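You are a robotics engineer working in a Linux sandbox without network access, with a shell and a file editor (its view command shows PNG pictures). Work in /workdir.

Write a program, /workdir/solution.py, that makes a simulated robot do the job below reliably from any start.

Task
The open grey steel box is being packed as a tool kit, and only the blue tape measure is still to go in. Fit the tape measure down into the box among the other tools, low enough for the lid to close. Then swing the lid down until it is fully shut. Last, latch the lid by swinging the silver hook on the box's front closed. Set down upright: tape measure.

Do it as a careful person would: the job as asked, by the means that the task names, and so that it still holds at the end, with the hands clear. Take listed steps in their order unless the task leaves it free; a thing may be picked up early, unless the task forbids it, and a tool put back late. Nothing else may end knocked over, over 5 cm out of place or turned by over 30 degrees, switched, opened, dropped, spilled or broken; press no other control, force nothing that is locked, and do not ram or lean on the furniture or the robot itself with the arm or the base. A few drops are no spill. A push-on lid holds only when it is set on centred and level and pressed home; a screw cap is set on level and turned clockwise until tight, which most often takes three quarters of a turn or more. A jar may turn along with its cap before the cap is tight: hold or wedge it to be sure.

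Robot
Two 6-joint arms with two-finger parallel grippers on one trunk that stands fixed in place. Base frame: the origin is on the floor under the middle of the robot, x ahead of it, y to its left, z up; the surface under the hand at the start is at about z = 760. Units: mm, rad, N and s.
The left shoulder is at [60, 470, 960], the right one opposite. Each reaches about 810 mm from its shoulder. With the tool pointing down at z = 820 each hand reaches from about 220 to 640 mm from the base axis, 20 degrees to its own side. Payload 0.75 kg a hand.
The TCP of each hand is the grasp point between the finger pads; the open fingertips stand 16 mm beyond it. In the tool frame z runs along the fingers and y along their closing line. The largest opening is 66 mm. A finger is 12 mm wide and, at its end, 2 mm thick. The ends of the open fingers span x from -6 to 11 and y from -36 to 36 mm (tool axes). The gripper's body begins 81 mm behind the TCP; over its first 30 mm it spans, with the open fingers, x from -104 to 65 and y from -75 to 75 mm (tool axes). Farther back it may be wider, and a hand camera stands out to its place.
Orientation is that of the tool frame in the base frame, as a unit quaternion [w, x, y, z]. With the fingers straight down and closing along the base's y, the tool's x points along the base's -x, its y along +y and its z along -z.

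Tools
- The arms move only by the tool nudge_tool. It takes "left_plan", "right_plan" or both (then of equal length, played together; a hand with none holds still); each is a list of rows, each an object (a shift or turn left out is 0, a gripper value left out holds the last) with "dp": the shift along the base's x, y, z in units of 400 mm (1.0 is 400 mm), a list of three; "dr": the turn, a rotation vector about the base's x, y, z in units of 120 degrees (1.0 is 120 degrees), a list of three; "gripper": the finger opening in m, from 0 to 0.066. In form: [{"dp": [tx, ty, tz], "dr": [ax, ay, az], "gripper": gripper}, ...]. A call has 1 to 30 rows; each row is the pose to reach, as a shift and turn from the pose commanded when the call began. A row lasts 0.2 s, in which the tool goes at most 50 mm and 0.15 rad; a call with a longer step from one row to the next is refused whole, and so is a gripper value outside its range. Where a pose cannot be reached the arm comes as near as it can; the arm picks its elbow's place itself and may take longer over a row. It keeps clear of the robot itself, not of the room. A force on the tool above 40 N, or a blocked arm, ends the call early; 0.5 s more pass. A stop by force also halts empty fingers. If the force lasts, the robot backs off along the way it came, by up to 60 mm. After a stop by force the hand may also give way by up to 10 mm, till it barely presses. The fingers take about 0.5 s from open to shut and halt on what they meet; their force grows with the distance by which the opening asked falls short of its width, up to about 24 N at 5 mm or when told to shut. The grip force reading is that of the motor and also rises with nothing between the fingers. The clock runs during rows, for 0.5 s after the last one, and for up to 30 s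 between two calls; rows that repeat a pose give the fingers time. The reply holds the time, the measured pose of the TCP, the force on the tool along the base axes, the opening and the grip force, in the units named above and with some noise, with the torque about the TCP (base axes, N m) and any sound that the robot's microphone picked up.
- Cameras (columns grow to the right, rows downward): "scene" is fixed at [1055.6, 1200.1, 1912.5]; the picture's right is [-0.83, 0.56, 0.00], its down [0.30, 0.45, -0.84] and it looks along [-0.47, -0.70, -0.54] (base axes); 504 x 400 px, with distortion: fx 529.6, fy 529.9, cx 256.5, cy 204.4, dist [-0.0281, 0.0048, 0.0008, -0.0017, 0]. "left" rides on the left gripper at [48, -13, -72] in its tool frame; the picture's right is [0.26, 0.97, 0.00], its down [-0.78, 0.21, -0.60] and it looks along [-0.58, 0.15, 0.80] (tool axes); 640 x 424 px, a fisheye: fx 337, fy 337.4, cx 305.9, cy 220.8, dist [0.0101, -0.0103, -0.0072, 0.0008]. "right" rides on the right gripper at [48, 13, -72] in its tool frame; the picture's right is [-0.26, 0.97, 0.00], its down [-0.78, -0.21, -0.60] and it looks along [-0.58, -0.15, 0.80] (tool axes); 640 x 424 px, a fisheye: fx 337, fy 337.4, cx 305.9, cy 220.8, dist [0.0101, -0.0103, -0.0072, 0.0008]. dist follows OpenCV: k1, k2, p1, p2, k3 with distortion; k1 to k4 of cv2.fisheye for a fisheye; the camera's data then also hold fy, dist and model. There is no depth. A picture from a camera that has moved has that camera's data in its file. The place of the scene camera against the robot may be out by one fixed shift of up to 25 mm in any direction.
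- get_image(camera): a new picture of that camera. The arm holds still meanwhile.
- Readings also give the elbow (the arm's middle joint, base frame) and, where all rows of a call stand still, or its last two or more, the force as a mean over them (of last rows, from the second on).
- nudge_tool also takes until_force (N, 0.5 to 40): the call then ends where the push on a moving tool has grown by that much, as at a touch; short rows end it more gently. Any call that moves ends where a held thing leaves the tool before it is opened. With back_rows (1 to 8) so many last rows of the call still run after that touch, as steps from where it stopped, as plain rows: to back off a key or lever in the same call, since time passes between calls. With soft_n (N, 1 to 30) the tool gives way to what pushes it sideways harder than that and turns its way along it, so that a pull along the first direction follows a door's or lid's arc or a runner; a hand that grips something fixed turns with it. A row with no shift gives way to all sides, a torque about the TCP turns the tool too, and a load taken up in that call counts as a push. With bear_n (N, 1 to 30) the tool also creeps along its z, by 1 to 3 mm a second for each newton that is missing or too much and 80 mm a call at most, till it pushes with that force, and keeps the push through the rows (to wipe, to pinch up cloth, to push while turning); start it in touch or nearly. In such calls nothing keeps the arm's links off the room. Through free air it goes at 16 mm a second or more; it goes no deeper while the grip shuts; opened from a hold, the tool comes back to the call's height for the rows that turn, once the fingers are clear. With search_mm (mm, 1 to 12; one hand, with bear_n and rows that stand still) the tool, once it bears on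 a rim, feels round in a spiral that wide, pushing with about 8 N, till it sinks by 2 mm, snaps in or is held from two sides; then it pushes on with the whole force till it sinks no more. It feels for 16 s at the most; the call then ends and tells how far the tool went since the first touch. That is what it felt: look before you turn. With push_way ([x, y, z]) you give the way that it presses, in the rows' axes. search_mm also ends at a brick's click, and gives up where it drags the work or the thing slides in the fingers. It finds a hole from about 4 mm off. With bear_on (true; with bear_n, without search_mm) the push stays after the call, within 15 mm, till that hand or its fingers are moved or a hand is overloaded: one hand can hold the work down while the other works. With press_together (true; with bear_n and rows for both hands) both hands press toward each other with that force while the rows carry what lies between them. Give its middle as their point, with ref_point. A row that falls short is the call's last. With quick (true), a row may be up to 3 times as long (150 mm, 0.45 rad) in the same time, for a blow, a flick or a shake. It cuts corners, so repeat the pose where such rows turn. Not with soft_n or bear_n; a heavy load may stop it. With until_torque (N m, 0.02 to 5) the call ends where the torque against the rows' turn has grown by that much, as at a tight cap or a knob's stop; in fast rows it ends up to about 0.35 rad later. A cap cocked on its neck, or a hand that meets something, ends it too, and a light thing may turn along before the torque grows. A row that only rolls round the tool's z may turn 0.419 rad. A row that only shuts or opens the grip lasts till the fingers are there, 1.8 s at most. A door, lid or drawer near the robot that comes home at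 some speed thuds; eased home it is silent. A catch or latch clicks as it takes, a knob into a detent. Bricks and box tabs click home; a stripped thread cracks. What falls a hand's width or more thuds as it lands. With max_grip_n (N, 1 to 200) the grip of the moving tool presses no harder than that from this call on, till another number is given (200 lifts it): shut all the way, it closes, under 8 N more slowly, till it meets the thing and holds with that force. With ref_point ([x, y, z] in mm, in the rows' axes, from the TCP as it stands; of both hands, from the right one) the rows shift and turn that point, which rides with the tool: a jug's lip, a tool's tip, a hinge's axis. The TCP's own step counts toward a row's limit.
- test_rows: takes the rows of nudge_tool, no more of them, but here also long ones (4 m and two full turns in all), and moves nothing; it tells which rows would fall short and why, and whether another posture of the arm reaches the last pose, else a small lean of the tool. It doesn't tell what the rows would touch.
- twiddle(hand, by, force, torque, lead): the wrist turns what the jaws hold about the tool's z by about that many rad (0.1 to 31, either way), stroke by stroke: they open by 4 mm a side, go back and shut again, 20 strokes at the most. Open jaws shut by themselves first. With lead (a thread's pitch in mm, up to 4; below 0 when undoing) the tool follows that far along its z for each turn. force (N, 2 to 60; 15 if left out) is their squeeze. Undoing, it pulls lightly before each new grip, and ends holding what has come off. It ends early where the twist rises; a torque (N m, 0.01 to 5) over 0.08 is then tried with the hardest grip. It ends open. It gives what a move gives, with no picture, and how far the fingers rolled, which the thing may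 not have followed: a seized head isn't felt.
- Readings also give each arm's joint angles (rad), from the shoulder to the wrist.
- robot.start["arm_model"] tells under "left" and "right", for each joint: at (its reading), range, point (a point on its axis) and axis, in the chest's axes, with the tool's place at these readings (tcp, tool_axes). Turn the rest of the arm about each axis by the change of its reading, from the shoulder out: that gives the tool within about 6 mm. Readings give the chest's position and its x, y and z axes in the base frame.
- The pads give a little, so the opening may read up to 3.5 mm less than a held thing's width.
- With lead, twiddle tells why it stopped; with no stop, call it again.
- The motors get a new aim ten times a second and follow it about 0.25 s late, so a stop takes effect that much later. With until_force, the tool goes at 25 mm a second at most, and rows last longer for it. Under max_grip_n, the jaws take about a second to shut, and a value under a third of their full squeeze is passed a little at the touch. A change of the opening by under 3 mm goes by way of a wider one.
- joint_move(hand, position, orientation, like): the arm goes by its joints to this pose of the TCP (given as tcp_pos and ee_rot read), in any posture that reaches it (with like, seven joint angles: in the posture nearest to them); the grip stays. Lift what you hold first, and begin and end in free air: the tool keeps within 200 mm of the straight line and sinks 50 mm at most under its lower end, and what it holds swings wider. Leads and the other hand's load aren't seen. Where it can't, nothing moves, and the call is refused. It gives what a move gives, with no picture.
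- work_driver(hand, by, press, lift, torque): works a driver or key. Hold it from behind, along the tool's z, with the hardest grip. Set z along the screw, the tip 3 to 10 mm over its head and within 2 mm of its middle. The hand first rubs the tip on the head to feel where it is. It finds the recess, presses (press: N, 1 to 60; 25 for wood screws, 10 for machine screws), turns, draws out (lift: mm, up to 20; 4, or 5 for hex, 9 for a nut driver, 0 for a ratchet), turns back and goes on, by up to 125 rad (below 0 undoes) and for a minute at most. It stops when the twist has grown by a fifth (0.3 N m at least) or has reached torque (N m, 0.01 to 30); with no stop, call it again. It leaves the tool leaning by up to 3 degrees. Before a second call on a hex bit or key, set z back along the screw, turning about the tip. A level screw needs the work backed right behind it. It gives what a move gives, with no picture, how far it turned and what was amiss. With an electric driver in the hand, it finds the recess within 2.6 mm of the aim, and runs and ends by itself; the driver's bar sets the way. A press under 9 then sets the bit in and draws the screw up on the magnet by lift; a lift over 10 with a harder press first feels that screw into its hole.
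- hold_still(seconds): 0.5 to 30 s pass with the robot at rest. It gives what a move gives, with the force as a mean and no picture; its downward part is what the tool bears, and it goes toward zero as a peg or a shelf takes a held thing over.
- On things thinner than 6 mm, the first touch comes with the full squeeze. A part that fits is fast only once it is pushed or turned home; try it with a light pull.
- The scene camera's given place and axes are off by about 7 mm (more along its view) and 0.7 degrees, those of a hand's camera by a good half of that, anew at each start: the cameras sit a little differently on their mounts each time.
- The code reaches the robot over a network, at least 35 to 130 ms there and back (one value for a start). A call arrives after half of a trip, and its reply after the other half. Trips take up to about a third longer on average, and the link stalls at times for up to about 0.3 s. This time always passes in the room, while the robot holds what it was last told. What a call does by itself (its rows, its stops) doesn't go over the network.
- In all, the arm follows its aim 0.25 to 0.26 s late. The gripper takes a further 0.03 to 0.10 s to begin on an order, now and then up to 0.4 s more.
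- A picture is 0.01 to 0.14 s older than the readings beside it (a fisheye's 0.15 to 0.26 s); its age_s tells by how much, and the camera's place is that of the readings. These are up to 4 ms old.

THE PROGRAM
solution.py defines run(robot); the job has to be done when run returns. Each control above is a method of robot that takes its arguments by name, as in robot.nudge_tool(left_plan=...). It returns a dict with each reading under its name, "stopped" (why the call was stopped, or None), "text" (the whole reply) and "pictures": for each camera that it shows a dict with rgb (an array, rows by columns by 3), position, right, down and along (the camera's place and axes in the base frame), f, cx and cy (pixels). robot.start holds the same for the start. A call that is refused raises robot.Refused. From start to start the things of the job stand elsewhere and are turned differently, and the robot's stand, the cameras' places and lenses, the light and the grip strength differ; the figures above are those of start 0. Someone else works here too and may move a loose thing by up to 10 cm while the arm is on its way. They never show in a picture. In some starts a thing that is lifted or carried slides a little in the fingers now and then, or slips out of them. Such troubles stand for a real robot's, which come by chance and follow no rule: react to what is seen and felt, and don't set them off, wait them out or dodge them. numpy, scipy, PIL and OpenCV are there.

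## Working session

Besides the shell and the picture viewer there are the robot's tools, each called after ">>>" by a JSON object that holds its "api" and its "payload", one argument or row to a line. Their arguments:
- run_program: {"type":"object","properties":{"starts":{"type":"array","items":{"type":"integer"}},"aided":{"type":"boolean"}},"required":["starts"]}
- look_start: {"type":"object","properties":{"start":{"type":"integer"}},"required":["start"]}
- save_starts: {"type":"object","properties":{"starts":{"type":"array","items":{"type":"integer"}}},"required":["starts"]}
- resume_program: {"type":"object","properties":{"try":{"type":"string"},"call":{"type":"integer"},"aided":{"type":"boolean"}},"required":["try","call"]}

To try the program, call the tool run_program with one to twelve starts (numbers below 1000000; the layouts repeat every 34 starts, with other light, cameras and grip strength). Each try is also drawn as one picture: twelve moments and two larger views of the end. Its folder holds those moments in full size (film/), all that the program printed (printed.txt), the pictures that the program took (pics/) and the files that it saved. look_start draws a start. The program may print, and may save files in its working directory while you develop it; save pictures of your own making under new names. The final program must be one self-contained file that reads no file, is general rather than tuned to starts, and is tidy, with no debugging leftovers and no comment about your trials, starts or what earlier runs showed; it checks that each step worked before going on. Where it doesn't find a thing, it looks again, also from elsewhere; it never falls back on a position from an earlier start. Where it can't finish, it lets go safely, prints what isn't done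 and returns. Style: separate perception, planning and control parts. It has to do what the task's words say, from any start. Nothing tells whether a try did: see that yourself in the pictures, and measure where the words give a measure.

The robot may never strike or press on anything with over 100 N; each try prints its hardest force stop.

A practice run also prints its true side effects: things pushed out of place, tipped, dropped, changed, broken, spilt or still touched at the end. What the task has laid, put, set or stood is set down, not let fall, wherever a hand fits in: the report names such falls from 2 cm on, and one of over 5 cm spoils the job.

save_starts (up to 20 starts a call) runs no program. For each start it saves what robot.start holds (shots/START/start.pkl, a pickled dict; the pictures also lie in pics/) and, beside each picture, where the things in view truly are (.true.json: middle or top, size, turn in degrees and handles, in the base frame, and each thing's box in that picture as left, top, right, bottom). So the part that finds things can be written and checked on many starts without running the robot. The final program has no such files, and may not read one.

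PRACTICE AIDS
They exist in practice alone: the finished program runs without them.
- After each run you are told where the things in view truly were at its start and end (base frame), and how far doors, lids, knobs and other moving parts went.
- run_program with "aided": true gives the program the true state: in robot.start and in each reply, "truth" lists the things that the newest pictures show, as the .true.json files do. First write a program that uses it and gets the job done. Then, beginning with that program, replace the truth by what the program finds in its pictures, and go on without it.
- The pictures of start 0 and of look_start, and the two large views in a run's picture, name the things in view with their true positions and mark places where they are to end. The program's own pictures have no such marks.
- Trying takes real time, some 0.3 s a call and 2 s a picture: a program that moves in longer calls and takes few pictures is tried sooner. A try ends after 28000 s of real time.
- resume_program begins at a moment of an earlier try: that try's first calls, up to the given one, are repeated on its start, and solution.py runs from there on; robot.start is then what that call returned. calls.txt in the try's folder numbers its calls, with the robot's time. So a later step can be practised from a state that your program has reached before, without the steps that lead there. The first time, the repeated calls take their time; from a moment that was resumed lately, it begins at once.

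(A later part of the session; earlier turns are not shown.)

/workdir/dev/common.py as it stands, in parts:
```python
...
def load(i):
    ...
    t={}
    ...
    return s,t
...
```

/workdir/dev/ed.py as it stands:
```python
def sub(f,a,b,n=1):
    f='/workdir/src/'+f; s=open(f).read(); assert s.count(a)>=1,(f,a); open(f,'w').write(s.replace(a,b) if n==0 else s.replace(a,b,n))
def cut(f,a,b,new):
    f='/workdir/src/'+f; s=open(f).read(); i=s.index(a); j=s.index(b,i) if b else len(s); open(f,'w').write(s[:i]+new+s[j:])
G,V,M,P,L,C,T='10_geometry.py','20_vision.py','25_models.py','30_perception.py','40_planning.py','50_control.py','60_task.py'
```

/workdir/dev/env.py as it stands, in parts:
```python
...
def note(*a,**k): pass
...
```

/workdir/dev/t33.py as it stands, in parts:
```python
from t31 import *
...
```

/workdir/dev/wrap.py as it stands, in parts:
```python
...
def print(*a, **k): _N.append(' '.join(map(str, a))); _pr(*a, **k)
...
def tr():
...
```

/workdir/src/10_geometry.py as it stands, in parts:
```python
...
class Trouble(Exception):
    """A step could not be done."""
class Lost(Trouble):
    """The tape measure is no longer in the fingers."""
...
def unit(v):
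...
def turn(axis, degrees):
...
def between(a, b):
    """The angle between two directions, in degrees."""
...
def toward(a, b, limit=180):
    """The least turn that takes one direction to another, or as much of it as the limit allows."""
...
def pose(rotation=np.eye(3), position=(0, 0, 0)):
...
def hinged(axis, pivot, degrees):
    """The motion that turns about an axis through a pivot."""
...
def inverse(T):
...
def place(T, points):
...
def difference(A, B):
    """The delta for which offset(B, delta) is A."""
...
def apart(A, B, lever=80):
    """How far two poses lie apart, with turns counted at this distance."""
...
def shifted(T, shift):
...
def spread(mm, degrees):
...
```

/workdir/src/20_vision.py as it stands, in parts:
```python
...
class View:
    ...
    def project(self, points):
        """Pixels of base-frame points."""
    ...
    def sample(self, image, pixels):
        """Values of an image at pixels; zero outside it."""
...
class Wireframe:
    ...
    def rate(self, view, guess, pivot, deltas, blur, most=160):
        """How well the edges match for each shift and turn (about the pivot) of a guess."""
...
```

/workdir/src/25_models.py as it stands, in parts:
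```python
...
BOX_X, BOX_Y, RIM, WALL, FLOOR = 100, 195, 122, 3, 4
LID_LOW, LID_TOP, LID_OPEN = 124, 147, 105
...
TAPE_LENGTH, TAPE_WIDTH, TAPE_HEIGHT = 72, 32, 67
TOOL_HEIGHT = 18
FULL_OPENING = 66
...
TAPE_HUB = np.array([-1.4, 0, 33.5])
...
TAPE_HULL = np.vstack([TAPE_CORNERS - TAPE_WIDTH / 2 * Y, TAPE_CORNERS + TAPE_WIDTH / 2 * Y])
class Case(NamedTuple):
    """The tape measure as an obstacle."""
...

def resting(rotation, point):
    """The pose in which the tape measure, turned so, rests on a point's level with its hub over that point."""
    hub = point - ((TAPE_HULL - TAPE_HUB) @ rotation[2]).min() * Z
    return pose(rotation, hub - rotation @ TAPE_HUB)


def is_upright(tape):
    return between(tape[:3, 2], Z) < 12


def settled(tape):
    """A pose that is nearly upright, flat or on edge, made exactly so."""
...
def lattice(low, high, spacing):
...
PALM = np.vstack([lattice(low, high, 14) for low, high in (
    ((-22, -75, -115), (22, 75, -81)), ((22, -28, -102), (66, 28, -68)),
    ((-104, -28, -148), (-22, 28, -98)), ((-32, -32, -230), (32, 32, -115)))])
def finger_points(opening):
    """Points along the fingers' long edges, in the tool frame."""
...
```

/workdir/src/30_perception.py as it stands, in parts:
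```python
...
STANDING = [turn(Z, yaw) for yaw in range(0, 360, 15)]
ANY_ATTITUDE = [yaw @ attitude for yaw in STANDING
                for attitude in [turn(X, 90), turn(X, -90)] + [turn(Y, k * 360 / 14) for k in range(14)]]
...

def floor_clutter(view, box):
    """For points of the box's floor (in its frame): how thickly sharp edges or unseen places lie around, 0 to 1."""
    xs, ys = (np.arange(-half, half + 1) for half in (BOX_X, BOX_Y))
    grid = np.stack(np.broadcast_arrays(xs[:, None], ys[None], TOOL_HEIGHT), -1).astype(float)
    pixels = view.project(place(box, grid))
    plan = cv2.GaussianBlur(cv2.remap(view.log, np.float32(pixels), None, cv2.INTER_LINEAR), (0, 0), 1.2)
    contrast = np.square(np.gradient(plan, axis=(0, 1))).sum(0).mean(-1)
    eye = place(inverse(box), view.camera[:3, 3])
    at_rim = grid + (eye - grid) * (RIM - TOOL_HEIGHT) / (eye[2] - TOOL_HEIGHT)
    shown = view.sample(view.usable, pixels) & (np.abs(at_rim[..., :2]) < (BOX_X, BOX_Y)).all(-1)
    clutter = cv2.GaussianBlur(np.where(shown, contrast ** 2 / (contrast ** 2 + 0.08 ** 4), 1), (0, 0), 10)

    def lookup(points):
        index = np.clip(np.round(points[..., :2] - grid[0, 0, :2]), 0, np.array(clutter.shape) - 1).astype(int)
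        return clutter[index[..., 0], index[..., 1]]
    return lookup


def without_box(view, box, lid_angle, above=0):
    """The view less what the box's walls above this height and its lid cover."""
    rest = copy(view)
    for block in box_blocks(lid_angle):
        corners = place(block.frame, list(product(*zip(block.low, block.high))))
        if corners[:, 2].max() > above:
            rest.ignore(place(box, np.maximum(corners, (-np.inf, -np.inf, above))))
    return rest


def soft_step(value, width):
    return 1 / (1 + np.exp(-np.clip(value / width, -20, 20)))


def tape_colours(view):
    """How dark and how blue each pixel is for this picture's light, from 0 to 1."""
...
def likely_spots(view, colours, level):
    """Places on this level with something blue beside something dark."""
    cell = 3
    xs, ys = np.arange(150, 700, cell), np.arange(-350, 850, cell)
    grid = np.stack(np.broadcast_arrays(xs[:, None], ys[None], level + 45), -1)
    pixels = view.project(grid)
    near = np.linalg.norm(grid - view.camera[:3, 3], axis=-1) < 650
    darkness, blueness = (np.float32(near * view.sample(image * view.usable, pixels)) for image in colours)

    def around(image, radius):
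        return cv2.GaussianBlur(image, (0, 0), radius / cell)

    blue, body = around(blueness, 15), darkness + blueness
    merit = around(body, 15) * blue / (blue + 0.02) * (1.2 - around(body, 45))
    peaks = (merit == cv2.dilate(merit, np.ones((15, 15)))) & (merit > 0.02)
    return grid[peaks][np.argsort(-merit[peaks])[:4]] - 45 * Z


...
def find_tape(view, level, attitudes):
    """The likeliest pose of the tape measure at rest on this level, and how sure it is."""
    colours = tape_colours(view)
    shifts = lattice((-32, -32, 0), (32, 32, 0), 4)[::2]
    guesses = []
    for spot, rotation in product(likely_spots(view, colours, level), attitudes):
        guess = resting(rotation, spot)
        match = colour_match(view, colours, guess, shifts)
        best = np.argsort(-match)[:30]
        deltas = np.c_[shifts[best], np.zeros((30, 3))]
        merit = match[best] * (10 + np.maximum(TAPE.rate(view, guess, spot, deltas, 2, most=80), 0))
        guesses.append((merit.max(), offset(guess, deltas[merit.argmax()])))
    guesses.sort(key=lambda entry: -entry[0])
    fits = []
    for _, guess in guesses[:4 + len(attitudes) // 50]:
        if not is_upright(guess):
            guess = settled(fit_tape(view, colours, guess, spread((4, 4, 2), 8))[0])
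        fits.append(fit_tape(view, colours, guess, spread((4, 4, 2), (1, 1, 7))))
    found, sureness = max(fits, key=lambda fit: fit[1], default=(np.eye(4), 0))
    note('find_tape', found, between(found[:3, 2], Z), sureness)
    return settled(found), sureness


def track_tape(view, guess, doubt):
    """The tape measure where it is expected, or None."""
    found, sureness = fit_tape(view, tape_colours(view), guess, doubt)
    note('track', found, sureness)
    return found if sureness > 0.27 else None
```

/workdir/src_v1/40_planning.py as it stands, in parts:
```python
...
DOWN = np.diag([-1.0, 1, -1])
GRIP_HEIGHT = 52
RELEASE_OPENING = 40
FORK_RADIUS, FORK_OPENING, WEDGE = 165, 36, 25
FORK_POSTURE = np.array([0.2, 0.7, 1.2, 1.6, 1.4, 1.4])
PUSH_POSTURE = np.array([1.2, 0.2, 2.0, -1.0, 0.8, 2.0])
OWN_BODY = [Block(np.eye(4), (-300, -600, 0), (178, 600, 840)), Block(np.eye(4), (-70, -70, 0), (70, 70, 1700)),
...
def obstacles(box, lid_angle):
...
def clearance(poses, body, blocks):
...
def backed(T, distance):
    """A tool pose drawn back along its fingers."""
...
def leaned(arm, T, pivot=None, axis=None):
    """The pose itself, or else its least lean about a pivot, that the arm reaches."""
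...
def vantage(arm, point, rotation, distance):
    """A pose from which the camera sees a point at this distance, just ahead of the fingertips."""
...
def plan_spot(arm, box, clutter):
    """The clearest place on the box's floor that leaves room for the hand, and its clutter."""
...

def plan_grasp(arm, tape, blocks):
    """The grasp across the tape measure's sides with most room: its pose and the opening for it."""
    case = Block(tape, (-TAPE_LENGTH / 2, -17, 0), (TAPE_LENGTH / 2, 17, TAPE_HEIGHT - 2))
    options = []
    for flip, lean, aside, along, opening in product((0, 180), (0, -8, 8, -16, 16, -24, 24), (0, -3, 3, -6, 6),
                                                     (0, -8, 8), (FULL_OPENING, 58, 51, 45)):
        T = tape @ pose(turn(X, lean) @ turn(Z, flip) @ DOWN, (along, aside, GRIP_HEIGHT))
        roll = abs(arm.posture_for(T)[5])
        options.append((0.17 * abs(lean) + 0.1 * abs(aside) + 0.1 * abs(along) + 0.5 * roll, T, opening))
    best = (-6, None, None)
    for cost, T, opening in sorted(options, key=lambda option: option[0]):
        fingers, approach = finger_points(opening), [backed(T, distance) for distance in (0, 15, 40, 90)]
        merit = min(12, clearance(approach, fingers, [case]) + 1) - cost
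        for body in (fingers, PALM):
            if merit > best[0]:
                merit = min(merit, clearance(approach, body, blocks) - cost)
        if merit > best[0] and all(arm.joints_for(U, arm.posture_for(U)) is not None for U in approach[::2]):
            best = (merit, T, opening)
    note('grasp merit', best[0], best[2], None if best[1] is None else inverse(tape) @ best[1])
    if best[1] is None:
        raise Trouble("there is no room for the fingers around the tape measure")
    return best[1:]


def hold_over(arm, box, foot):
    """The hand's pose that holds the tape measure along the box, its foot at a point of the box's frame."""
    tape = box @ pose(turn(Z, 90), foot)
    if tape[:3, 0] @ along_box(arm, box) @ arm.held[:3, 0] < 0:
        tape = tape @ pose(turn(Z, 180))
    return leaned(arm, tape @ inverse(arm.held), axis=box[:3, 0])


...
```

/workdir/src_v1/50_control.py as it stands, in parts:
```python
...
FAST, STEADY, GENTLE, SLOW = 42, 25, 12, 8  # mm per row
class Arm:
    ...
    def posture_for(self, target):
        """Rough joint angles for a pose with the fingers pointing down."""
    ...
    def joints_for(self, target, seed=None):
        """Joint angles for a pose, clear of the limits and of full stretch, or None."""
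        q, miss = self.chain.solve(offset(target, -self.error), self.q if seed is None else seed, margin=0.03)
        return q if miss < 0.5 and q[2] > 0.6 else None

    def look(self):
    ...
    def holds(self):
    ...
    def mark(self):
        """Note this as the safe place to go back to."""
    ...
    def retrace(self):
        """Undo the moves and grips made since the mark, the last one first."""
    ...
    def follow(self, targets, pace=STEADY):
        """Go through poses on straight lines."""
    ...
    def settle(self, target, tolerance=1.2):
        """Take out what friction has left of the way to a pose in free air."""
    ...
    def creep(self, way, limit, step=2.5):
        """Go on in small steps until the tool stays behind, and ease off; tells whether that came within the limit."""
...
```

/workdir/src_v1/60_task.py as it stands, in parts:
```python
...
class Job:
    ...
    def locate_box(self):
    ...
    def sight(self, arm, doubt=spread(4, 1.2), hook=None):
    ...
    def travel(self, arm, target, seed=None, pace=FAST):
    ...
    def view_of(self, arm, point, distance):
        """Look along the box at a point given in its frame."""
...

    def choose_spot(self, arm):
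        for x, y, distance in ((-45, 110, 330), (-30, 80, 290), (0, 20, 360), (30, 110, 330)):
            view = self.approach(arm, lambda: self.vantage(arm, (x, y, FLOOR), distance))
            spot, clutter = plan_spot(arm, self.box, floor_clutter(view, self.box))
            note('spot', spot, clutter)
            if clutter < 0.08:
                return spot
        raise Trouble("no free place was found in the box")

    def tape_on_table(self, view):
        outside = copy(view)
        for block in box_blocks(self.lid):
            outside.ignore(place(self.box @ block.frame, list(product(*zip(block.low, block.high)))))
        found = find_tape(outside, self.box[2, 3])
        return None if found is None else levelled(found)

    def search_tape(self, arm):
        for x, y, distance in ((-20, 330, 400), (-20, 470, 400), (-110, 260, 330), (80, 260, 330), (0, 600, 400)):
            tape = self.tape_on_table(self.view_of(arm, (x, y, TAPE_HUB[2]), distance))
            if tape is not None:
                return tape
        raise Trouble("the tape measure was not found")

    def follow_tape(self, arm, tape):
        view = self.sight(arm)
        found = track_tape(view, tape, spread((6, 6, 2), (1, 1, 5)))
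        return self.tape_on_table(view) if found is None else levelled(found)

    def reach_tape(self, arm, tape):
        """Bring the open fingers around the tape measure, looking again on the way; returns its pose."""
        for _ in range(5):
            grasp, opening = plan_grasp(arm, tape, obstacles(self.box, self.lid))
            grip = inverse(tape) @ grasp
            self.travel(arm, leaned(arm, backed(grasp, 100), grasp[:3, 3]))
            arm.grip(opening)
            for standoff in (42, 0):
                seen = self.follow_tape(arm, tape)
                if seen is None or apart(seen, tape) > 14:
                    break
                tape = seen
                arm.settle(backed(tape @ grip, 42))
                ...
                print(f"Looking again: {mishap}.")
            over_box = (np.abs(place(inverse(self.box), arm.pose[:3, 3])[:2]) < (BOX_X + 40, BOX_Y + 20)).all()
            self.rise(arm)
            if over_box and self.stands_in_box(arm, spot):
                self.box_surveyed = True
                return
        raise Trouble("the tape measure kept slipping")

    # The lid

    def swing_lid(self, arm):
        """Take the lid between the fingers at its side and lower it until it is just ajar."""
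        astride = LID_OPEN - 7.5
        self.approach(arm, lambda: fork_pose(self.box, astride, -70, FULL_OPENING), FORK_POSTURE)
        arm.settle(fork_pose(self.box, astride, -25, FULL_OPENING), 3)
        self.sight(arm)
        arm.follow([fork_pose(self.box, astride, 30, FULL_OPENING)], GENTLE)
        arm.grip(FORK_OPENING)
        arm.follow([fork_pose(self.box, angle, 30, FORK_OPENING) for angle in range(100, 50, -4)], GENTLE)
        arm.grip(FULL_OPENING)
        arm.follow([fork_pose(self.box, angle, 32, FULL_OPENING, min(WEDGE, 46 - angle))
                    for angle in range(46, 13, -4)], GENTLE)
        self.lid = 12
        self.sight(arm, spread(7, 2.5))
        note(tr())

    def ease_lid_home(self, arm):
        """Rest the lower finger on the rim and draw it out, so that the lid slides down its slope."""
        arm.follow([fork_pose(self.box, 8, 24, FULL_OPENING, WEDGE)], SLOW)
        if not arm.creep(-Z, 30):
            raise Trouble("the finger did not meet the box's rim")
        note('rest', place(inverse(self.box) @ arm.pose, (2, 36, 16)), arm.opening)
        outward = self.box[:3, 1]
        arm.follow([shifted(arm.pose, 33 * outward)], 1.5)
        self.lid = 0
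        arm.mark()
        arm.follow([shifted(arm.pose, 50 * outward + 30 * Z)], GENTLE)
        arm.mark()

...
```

View /workdir/viz/a.png

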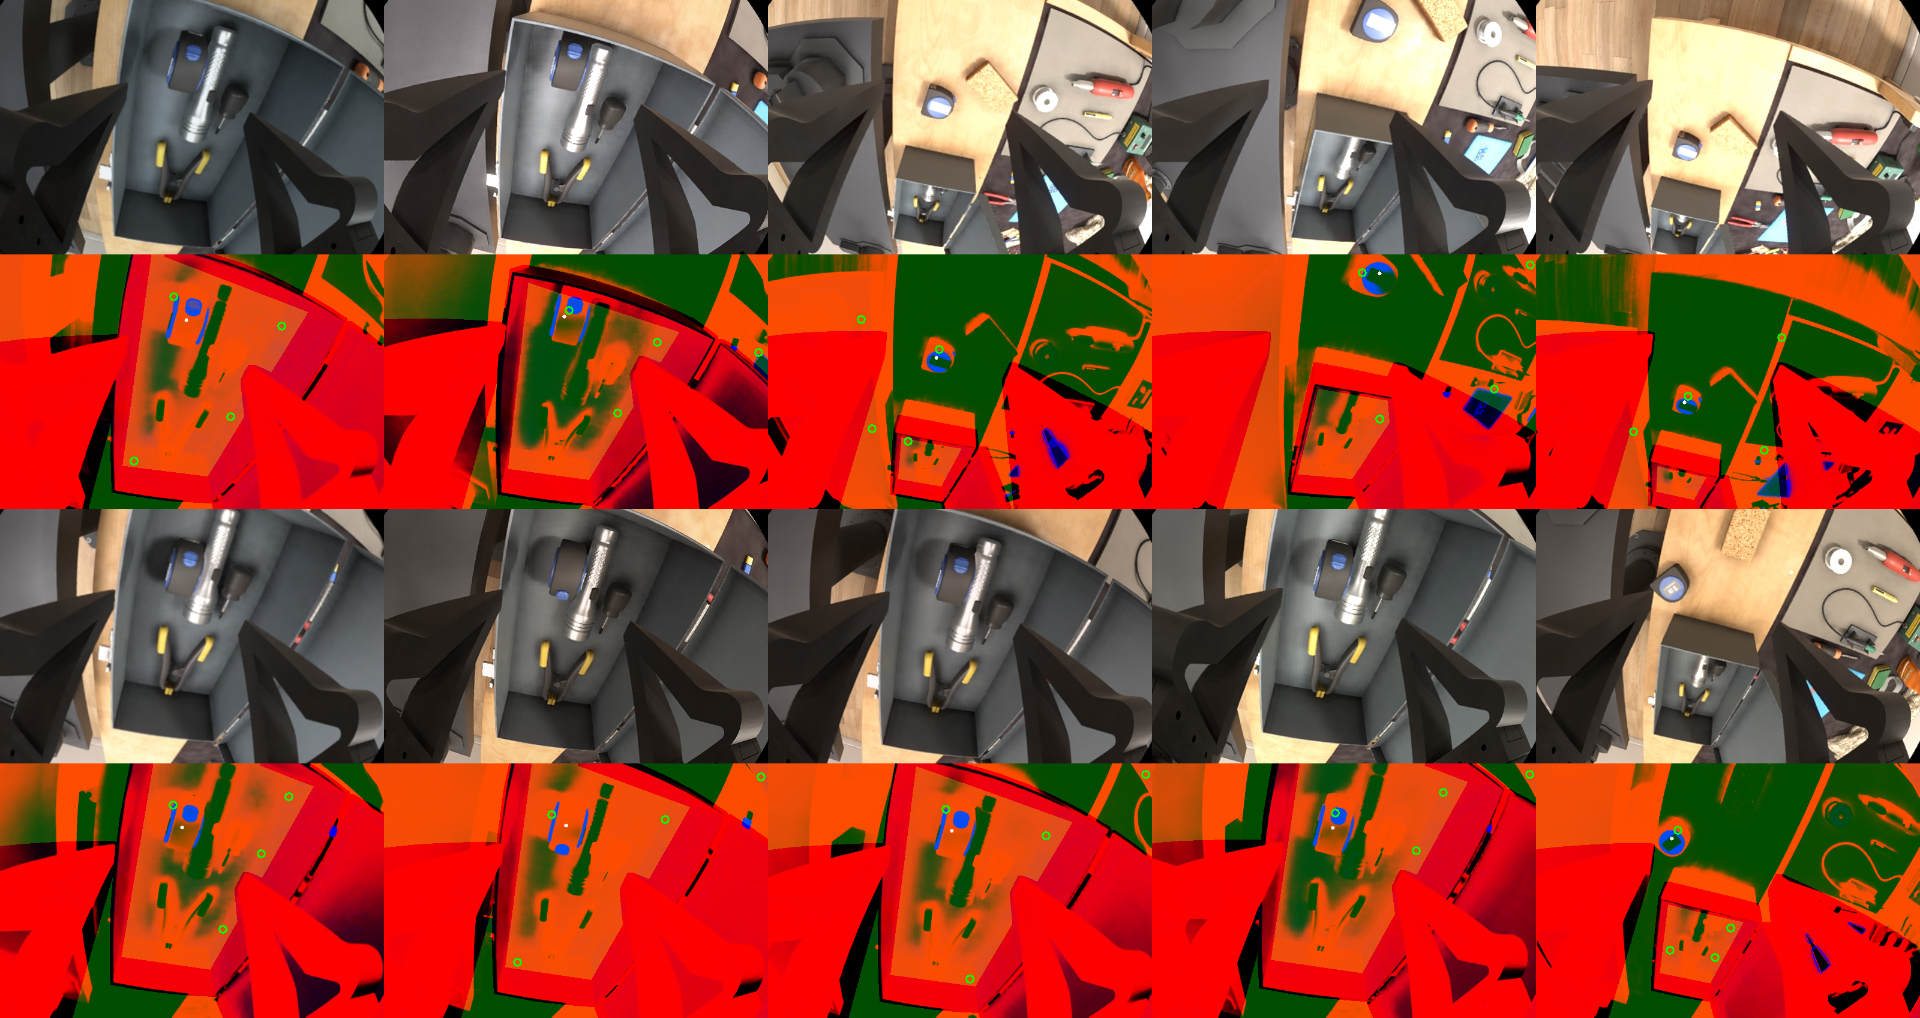

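```bash
cd /workdir/dev; python3 - <<'E'
from ed import *
sub(P,'''    blue, body = around(blueness, 15), darkness + blueness
    merit = around(body, 15) * blue / (blue + 0.02) * (1.2 - around(body, 45))
    peaks = (merit == cv2.dilate(merit, np.ones((15, 15)))) & (merit > 0.02)
    return grid[peaks][np.argsort(-merit[peaks])[:4]] - 45 * Z
''','''    blue, body = around(np.maximum(blueness - 0.2, 0), 15), darkness + blueness
    merit = around(body, 15) * blue / (blue + 0.01) * (1.3 - around(body, 45))
    peaks = (merit == cv2.dilate(merit, np.ones((15, 15)))) & (merit > 0.02)
    return grid[peaks][np.argsort(-merit[peaks])[:4]]
''')
sub(P,'level + 45), -1)','level + TAPE_HUB[2]), -1)')
sub(P,'"""Places on this level with something blue beside something dark."""','"""Places just above this level with something blue in something dark, the likeliest first."""')
sub(P,'''    colours = tape_colours(view)
    shifts =''','''    colours, eye = tape_colours(view), view.camera[:3, 3]
    shifts =''')
sub(P,'''        guess = resting(rotation, spot)
''','''        hub = eye + (spot - eye) * (level + hub_height(rotation) - eye[2]) / (spot[2] - eye[2])
        guess = pose(rotation, hub - rotation @ TAPE_HUB)
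''')
sub(P,'TAPE.rate(view, guess, spot, deltas','TAPE.rate(view, guess, hub, deltas')
cut(M,'def resting','def is_upright','''def hub_height(rotation):
    """How high the hub is when the tape measure, turned so, rests on a level surface."""
    return ((TAPE_HUB - TAPE_HULL) @ rotation[2]).max()


''')
E
python3 t33.py;export OMP_NUM_THREADS=1 OPENBLAS_NUM_THREADS=1; python3 t31.py up 2; python3 t31.py fallen 2
```

```text
017_start28 27 90 [32.]
017_start28 29 90 [ 32. 322.]
017_start28 33 90 [38.]
017_start5 37 1 [25.]
019_start52 24 90 [30.]
019_start52 30 90 [27.]
019_start52 32 90 [39. 31.]
019_start55 41 1 [26.]
019_start60 26 156 [ 30. 319.]
019_start60 30 156 [27.]
019_start61 58 1 [ 27. 342. 228. 270.]
019_start62 41 1 [30.]
236
good 74 [0.17 0.29 0.29 0.3  0.31 0.37 0.39 0.39 0.41 0.41 0.41 0.41 0.42 0.42 0.43 0.43 0.43 0.44 0.45 0.45 0.46 0.46 0.46 0.46 0.47 0.48 0.48 0.48 0.49 0.49 0.5  0.5  0.5
 0.51 0.51 0.51 0.51 0.52 0.52 0.52 0.52 0.52 0.52 0.53 0.53 0.53 0.53 0.53 0.53 0.54 0.54 0.55 0.55 0.55 0.55 0.56 0.57 0.58 0.58 0.58 0.59 0.61 0.61 0.62 0.62 0.63
 0.64 0.64 0.65 0.66 0.67 0.67 0.67 0.68]
time 1.5970649679167932
absent []
017_start28 31 tilt 90 s 0.15 d 17 dtilt -90 dyaw -153
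017_start6 4 tilt 1 s 0.25 d 33 dtilt -1 dyaw -78
019_start52 30 tilt 90 s 0.17 d 19 dtilt -90 dyaw 99
019_start52 32 tilt 90 s 0.22 d 30 dtilt -90 dyaw -113
019_start60 22 tilt 156 s 0.19 d 4 dtilt -156 dyaw -3
019_start60 24 tilt 156 s 0.21 d 8 dtilt -156 dyaw 163
019_start60 26 tilt 156 s 0.33 d 6 dtilt -156 dyaw 175
019_start60 28 tilt 156 s 0.21 d 7 dtilt -156 dyaw -1
019_start60 30 tilt 156 s 0.22 d 4 dtilt -156 dyaw 177
missed [('start43', 6)]
bad [0.08 0.1  0.11 0.11 0.11 0.11 0.13 0.14 0.14 0.14 0.15 0.15 0.17 0.19 0.21 0.21 0.22 0.22 0.25 0.33]
236
good 50 [0.37 0.4  0.42 0.42 0.43 0.44 0.44 0.45 0.46 0.47 0.47 0.48 0.48 0.49 0.5  0.51 0.51 0.52 0.52 0.52 0.52 0.53 0.53 0.53 0.54 0.54 0.54 0.54 0.54 0.56 0.56 0.56 0.57
 0.57 0.57 0.57 0.58 0.58 0.59 0.59 0.59 0.59 0.61 0.62 0.63 0.65 0.66 0.68 0.69 0.72]
time 9.800546125932174
absent []
022_start19 29 tilt 155 s 0.44 d 6 dtilt 1 dyaw -180
022_start2 23 tilt 155 s 0.44 d 10 dtilt 3 dyaw -180
022_start3 22 tilt 155 s 0.14 d 12 dtilt -53 dyaw -180
022_start3 24 tilt 155 s 0.39 d 6 dtilt 24 dyaw -0
022_start41 25 tilt 103 s 0.40 d 11 dtilt 51 dyaw 7
missed []
bad [0.14 0.39 0.4  0.44 0.44]
```

```bash
cd /workdir/dev; (OMP_NUM_THREADS=1 OPENBLAS_NUM_THREADS=1 python3 t31.py any 1 > /tmp/any.txt 2>&1 &) ; sleep 20; python3 - <<'E'
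from ed import *
cut(P,'def floor_clutter','def without_box','')
sub(P,'''def soft_step''','''def ground_clutter(view, box):
    """For points in and beside the open box, in its frame: how thickly sharp edges or unseen places lie around."""
    xs, ys = np.arange(-200, 200), np.arange(-200, 750)
    grid = np.stack(np.broadcast_arrays(xs[:, None], ys[None], TOOL_HEIGHT), -1)
    pixels = view.project(place(box, grid))
    plan = cv2.GaussianBlur(cv2.remap(view.log, np.float32(pixels), None, cv2.INTER_LINEAR), (0, 0), 1.2)
    contrast = np.square(np.gradient(plan, axis=(0, 1))).sum(0).mean(-1)
    shown = view.sample(without_box(view, box, LID_OPEN, TOOL_HEIGHT).usable, pixels)
    clutter = cv2.GaussianBlur(np.where(shown, contrast ** 2 / (contrast ** 2 + 0.08 ** 4), 1), (0, 0), 10)

    def lookup(points):
        index = np.clip(np.round(points[..., :2] - grid[0, 0, :2]), 0, np.array(clutter.shape) - 1).astype(int)
        return clutter[index[..., 0], index[..., 1]]
    return lookup


def soft_step''')
sub(P,'''    """The likeliest pose of the tape measure at rest on this level, and how sure it is."""''','''    """The pose of the tape measure at rest on this level in one of these attitudes, or None."""''')
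sub(P,'return settled(found), sureness','return settled(found) if sureness > 0.3 else None')
sub(P,'sureness > 0.27','sureness > 0.3')
sub(L,'''RELEASE_OPENING = 40
''','''RELEASE_OPENING = 40
WEDGE_HEIGHT, WEDGE_WAY = 41, 11
MOST_LEAN = 50
''')
sub(L,'FORK_RADIUS, FORK_OPENING, WEDGE = 165, 36, 25','FORK_RADIUS, FORK_OPENING, FORK_SLOPE = 165, 36, 25')
sub(T,'min(WEDGE, 46','min(FORK_SLOPE, 46'); sub(T,'FULL_OPENING, WEDGE)','FULL_OPENING, FORK_SLOPE)')
cut(L,'def plan_grasp','def hold_over','''def plan_clearing(arm, box, clutter):
    """A free place on the table, well away from the box, where the tape measure can be turned over."""
    spots = lattice((-60, 290, 0), (60, 620, 0), 10)
    ring = np.array([turn(Z, angle) @ X for angle in range(0, 360, 20)])
    under, beside = (clutter(spots[:, None] + np.vstack([radius * ring for radius in radii]))
                     for radii in ((0, 25, 50), (80, 110)))
    reach = np.linalg.norm(place(box, spots) - arm.shoulder, axis=1)
    cost = 3 * under.max(1) + beside.mean(1) + 0.002 * np.abs(reach - 400) + 0.002 * np.maximum(400 - spots[:, 1], 0)
    return place(box, spots[cost.argmin()])


class Grasp(NamedTuple):
    """The hand's pose in the tape measure's frame, its opening before, and how far it first slides down the case."""
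    grip: np.ndarray
    opening: float
    slide: float = 0

    def entry(self, tape):
        return tape @ shifted(self.grip, self.slide * Z)

    def held(self):
        """The tape measure's pose in the tool frame once the fingers have squared it between them."""
        held = inverse(self.grip)
        across = held[:3, 0 if self.slide else 1]
        rotation = toward(across, np.sign(across[1]) * Y) @ held[:3, :3]
        return pose(rotation, place(held, TAPE_HUB) * (1, 0, 1) - rotation @ TAPE_HUB)

    def stands_it_up(self):
        """Whether a lean of the hand brings the tape measure so near to upright that it settles on its foot."""
        return between(self.grip[:3, 2], -Z) - MOST_LEAN < (13 if self.slide else 30)


def side_grasps(tape):
    """Grasps across the flat sides, each with its cost."""
    spins = [spin for spin in range(-180, 180, 15) if between(turn(Y, spin) @ Z, tape[2, :3]) < MOST_LEAN]
    for spin, flip, lean in product([0] if is_upright(tape) else spins, (0, 180), (0, -8, 8, -16, 16, -24, 24)):
        centred = pose(turn(X, lean) @ turn(Z, flip) @ DOWN, GRIP_HEIGHT * Z)
        for aside, along, opening in product((0, -3, 3, -6, 6), (0, -8, 8), (FULL_OPENING, 58, 51, 45)):
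            grip = hinged(Y, TAPE_HUB, spin) @ shifted(centred, (along, aside, 0))
            yield 0.17 * abs(lean) + 0.1 * abs(aside) + 0.1 * abs(along), Grasp(grip, opening)


def wedge_grasps(tape):
    """Grasps of a lying tape measure: it is longer than the opening, so its round top is wedged between the tips."""
    upper = np.sign(tape[2, 1])
    for slope, flip in product(range(50, 101, 4), (90, 270)):
        rotation = turn(X, -upper * slope) @ turn(Z, flip) @ DOWN
        tip = min((rotation @ (x, 0, 16) for x in (-3, 8)), key=lambda corner: corner[2])
        if between(rotation @ Z, -tape[2, :3]) < MOST_LEAN:
            yield -5, Grasp(pose(rotation, (0, -4 * upper, WEDGE_HEIGHT) - tip), FULL_OPENING, WEDGE_WAY)


def plan_grasp(arm, tape, blocks):
    """The grasp with most room; for a fallen tape measure, one that can stand it up if there is any."""
    options = []
    for cost, grasp in wedge_grasps(tape) if abs(tape[2, 1]) > 0.75 else side_grasps(tape):
        T = grasp.entry(tape)
        cost += 0.5 * abs(arm.posture_for(T)[5])
        if not is_upright(tape):
            cost += 0.03 * between(T[:3, 2], -Z) + 3 * (not grasp.stands_it_up())
        options.append((cost, grasp))
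    best = (-8, None)
    for cost, grasp in sorted(options, key=lambda option: option[0]):
        merit = (5 if grasp.slide else 12) - cost
        fingers, approach = finger_points(grasp.opening), [backed(grasp.entry(tape), way) for way in (0, 15, 40, 90)]
        whole = approach + [tape @ grasp.grip]
        for poses, body, things, room in ((approach, fingers, [Case(tape)], 1), (whole, fingers, blocks, 0),
                                          (whole, PALM, blocks, 0)):
            if merit > best[0]:
                gap = clearance(poses, body, things) + room
                merit = min(merit, gap - cost) if gap > -2 else -np.inf
        if merit > best[0] and all(arm.joints_for(T, arm.posture_for(T)) is not None for T in whole[::2]):
            best = (merit, grasp)
    note('grasp merit', best[0], best[1] and (best[1].opening, best[1].slide, best[1].stands_it_up(), round(between(best[1].entry(tape)[:3, 2], -Z))))
    if best[1] is None:
        raise Trouble("there is no room for the fingers around the tape measure")
    return best[1]


def plan_set_down(arm, point, standing, blocks):
    """The hand's pose that sets the held tape measure down at a point: on its foot, or else toward its side."""
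    held = arm.held[:3, :3]
    up = held[:, 2] if standing else min(held[:, 1], -held[:, 1], key=lambda side: side[2])
    leaning = toward(DOWN @ up, Z, MOST_LEAN if standing else 42) @ DOWN
    best = (-np.inf, None)
    for yaw in range(0, 360, 10):
        rotation = turn(Z, yaw) @ leaning
        T = pose(rotation, point + hub_height(rotation @ held) * Z - rotation @ place(arm.held, TAPE_HUB))
        poses = [T, shifted(T, 80 * Z), backed(T, 70)]
        postures = [arm.joints_for(U, arm.posture_for(U)) for U in poses]
        if all(q is not None for q in postures):
            merit = min(clearance(poses, PALM, blocks), 40) - 4 * np.abs(postures[0] - arm.q).max()
            if not standing:
                merit -= 25 * abs(rotation @ held[:, 2] @ unit((point - arm.shoulder) * (1, 1, 0)))
            best = max(best, (merit, T), key=lambda option: option[0])
    note('set down merit', best[0], standing)
    if best[0] < -10:
        raise Trouble("there is no room to set the tape measure down")
    return best[1]


''')
sub(C,'''        """Joint angles for a pose, clear of the limits and of full stretch, or None."""''','''        """Joint angles for a pose, clear of the limits, of full stretch and of a straight wrist, or None."""''')
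sub(C,'q[2] > 0.6 else','q[2] > 0.6 and q[4] > 0.15 else')
cut(T,'    def choose_spot','    # The lid','''    def choose_spot(self, arm):
        for x, y, distance in ((-45, 110, 330), (-30, 80, 290), (0, 20, 360), (30, 110, 330)):
            view = self.approach(arm, lambda: self.vantage(arm, (x, y, FLOOR), distance))
            spot, clutter = plan_spot(arm, self.box, ground_clutter(view, self.box))
            note('spot', spot, clutter)
            if clutter < 0.08:
                return spot
        raise Trouble("no free place was found in the box")

    def choose_clearing(self, arm):
        return plan_clearing(arm, self.box, ground_clutter(self.view_of(arm, (0, 500, 0), 400), self.box))

    def in_box(self, point):
        return (np.abs(place(inverse(self.box), point)[:2]) < (BOX_X, BOX_Y)).all()

    def tape_in(self, view, attitudes=ANY_ATTITUDE):
        return find_tape(without_box(view, self.box, self.lid, TAPE_HEIGHT + 3), self.box[2, 3] + 1, attitudes)

    def search_tape(self, arm, near=None, attitudes=ANY_ATTITUDE):
        """Look for the tape measure near a point, then all over the table and in the box."""
        looks = [(-20, 330, 400), (-20, 470, 400), (-110, 260, 330), (80, 260, 330), (0, 600, 400), (-30, 60, 330)]
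        if near is not None:
            looks.insert(0, (*place(inverse(self.box), near)[:2], 320))
        for x, y, distance in looks:
            tape = self.tape_in(self.view_of(arm, (x, y, TAPE_HUB[2]), distance), attitudes)
            if tape is not None:
                return tape
        raise Trouble("the tape measure was not found")

    def follow_tape(self, arm, tape):
        view = self.sight(arm)
        found = track_tape(view, tape, spread((6, 6, 2), (1, 1, 5)))
        return self.tape_in(view) if found is None else settled(found)

    def reach_tape(self, arm, tape):
        """Bring the open fingers around the tape measure, looking again on the way; returns its pose and the grasp."""
        for _ in range(5):
            grasp = plan_grasp(arm, tape, obstacles(self.box, self.lid))
            self.travel(arm, leaned(arm, backed(grasp.entry(tape), 100), grasp.entry(tape)[:3, 3]))
            arm.grip(grasp.opening)
            for last in (False, True):
                seen = self.follow_tape(arm, tape)
                if seen is None or apart(seen, tape) > 14:
                    break
                tape = seen
                arm.settle(backed(grasp.entry(tape), 42))
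                if last:
                    arm.follow([grasp.entry(tape)], SLOW)
                    note('at grasp', difference(arm.pose, grasp.entry(tape)))
                    if grasp.slide:
                        arm.follow([tape @ shifted(grasp.grip, -8 * Z)], 3)
                    return tape, grasp
            arm.retrace()
            tape = self.search_tape(arm, tape[:3, 3]) if seen is None else seen
        raise Trouble("the tape measure kept moving")

    def check_hold(self, arm, view):
        """Update how the tape measure sits in the fingers."""
        if not arm.holds():
            raise Lost("the tape measure is not in the fingers")
        in_hand = copy(view)
        in_hand.camera = arm.mount
        found = track_tape(in_hand, arm.held, spread((4, 1, 4), (1, 7, 1)))
        if found is not None:
            arm.held = found
        note('held', place(arm.held, TAPE_HUB), np.degrees(np.arctan2(arm.held[0, 2], -arm.held[2, 2])), arm.opening)

    def pick_tape(self, arm, tape):
        """Grip the tape measure and lift it clear; returns the pose that it had, and the grasp."""
        tape, grasp = self.reach_tape(arm, tape)
        arm.grip(0)
        arm.held = grasp.held()
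        arm.follow([backed(arm.pose, 15)], SLOW)
        self.check_hold(arm, arm.look())
        clear = backed(arm.pose, 50)
        lift = 85 if is_upright(tape) or self.in_box(tape[:3, 3]) else 25
        arm.follow([clear, leaned(arm, shifted(clear, lift * Z))])
        return tape, grasp

    def set_down(self, arm, opening):
        """Lower the tape measure until it is borne, and let go; returns its pose."""
        if not arm.creep(-Z, 25):
            raise Trouble("nothing came to bear the tape measure")
        if not arm.holds():
            raise Lost("the tape measure is not in the fingers")
        tape = arm.pose @ arm.held
        note('down', inverse(self.box) @ tape, between(tape[:3, 2], Z))
        arm.grip(opening)
        arm.held = None
        return tape

    def turn_tape(self, arm, grasp, clearing):
        """Set a fallen tape measure on its foot, or else on its side, from where the next grasp can."""
        def above(height):
            return shifted(plan_set_down(arm, clearing, grasp.stands_it_up(), obstacles(self.box, self.lid)), height * Z)

        self.travel(arm, above(80), pace=STEADY)
        self.check_hold(arm, self.sight(arm, spread(6, 2)))
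        arm.follow([above(12)], GENTLE)
        tape = self.set_down(arm, FULL_OPENING)
        free = shifted(arm.pose, grasp.slide * tape[:3, 2])
        arm.follow([free, backed(free, 60)], SLOW)

    def place_tape(self, arm, spot):
        """Stand the tape measure on a spot of the box's floor; returns its pose."""
        def above(height):
            return hold_over(arm, self.box, spot + height * Z)

        self.check_hold(arm, self.approach(arm, lambda: above(RIM + 22), pace=STEADY))
        for height in (RIM + 12, RIM - 20, 55, 10):
            arm.follow([above(height)], GENTLE)
            arm.settle(above(height), 2.5)
            note('above', height, difference(arm.pose, above(height)))
            if 10 < height < RIM:
                self.check_hold(arm, self.sight(arm))
        return self.set_down(arm, RELEASE_OPENING)

    def rise(self, arm):
        """Take the empty hand up until it is clear of the box."""
        arm.held = None
        start = arm.pose
        lift = max(self.box[2, 3] + RIM + 60 - start[2, 3], 0)
        arm.mark()
        if lift > 35:
            arm.follow([backed(start, 35), leaned(arm, shifted(start, lift * Z), axis=self.box[:3, 0])], GENTLE)
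        arm.grip(FULL_OPENING)
        arm.mark()

    def pack_tape(self):
        arm, clearing = self.left, None
        self.locate_box()
        spot = self.choose_spot(arm)
        tape = self.search_tape(arm, attitudes=STANDING)
        for _ in range(9):
            if clearing is None and not is_upright(tape):
                clearing = self.choose_clearing(arm)
                note('clearing', clearing)
            placed = False
            try:
                tape, grasp = self.pick_tape(arm, tape)
                if is_upright(tape):
                    tape, placed = self.place_tape(arm, spot), True
                else:
                    self.turn_tape(arm, grasp, clearing)
            except Lost as mishap:
                print(f"Looking again: {mishap}.")
            left_at = arm.pose[:3, 3]
            self.rise(arm)
            tape = self.search_tape(arm, left_at)
            note('now', inverse(self.box) @ tape, between(tape[:3, 2], Z), tr())
            if placed and is_upright(tape) and self.in_box(tape[:3, 3]):
                self.box_surveyed = True
                return
        raise Trouble("the tape measure kept slipping")

''')
E
python3 - <<'E'
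import pickle,glob,numpy as np
m=[]
for r in sorted(glob.glob('/workdir/runs/01[79]_*')):
    L=pickle.load(open(r+'/log.pkl','rb'))['log']
    m.append([min(e['rep'][h+'_joint angles'][5] for e in L if h+'_joint angles' in e['rep']) for h in ('left','right')])
print(np.round(np.array(m).T,2))
E
sleep 400; cat /tmp/any.txt
```

```text
[[0.78 0.78 0.71 1.12 0.74 0.62 0.38 0.8  0.7  0.79 0.77 0.85 0.79 0.85
  1.17 0.92 0.63 0.77 0.62 0.81]
 [0.45 0.47 0.3  0.5  0.44 1.9  0.39 0.42 1.9  0.49 0.48 0.45 0.49 0.5
  1.9  0.45 0.54 0.42 0.44 0.44]]
236
```

```bash
cd /workdir; ls; wc -l src/*; cat /tmp/any.txt | tail -40; ps aux | grep t31 | head
```

```text
__pycache__
dev
pics
runs
shots
solution.py
src
src_v1
start0
viz
  137 src/10_geometry.py
  235 src/20_vision.py
  208 src/25_models.py
  162 src/30_perception.py
  228 src/40_planning.py
  172 src/50_control.py
  342 src/60_task.py
 1484 total
236
good 41 [0.42 0.43 0.45 0.46 0.46 0.48 0.49 0.5  0.51 0.51 0.51 0.52 0.52 0.52 0.52 0.52 0.52 0.53 0.53 0.53 0.53 0.53 0.54 0.54 0.55 0.55 0.55 0.55 0.56 0.58 0.58 0.58 0.58
 0.59 0.59 0.6  0.62 0.64 0.66 0.67 0.71]
time 7.236271256306132
absent []
016_start0 4 tilt 1 s 0.26 d 8 dtilt 154 dyaw -180
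016_start28 42 tilt 1 s 0.34 d 6 dtilt 95 dyaw 0
017_start2 42 tilt 1 s 0.48 d 15 dtilt 72 dyaw 179
017_start25 4 tilt 1 s 0.46 d 17 dtilt 23 dyaw 104
017_start25 49 tilt 1 s 0.17 d 11 dtilt -1 dyaw -73
017_start5 37 tilt 1 s 0.31 d 10 dtilt 77 dyaw -180
017_start6 4 tilt 1 s 0.22 d 43 dtilt -1 dyaw -106
017_start6 50 tilt 1 s 0.25 d 17 dtilt 48 dyaw -178
018_start47 6 tilt 1 s 0.48 d 13 dtilt 81 dyaw -180
019_start55 4 tilt 1 s 0.16 d 366 dtilt 89 dyaw -169
019_start58 46 tilt 1 s 0.48 d 2 dtilt -1 dyaw -178
019_start63 45 tilt 1 s 0.26 d 20 dtilt 50 dyaw -178
missed [('start37', 7), ('start51', 7)]
bad [0.   0.   0.   0.   0.   0.   0.1  0.13 0.16 0.17 0.22 0.25 0.26 0.26 0.31 0.34 0.46 0.48 0.48 0.48]
agent     5082  0.0  0.0   4320  2636 ?        S    20:15   0:00 grep t31
```

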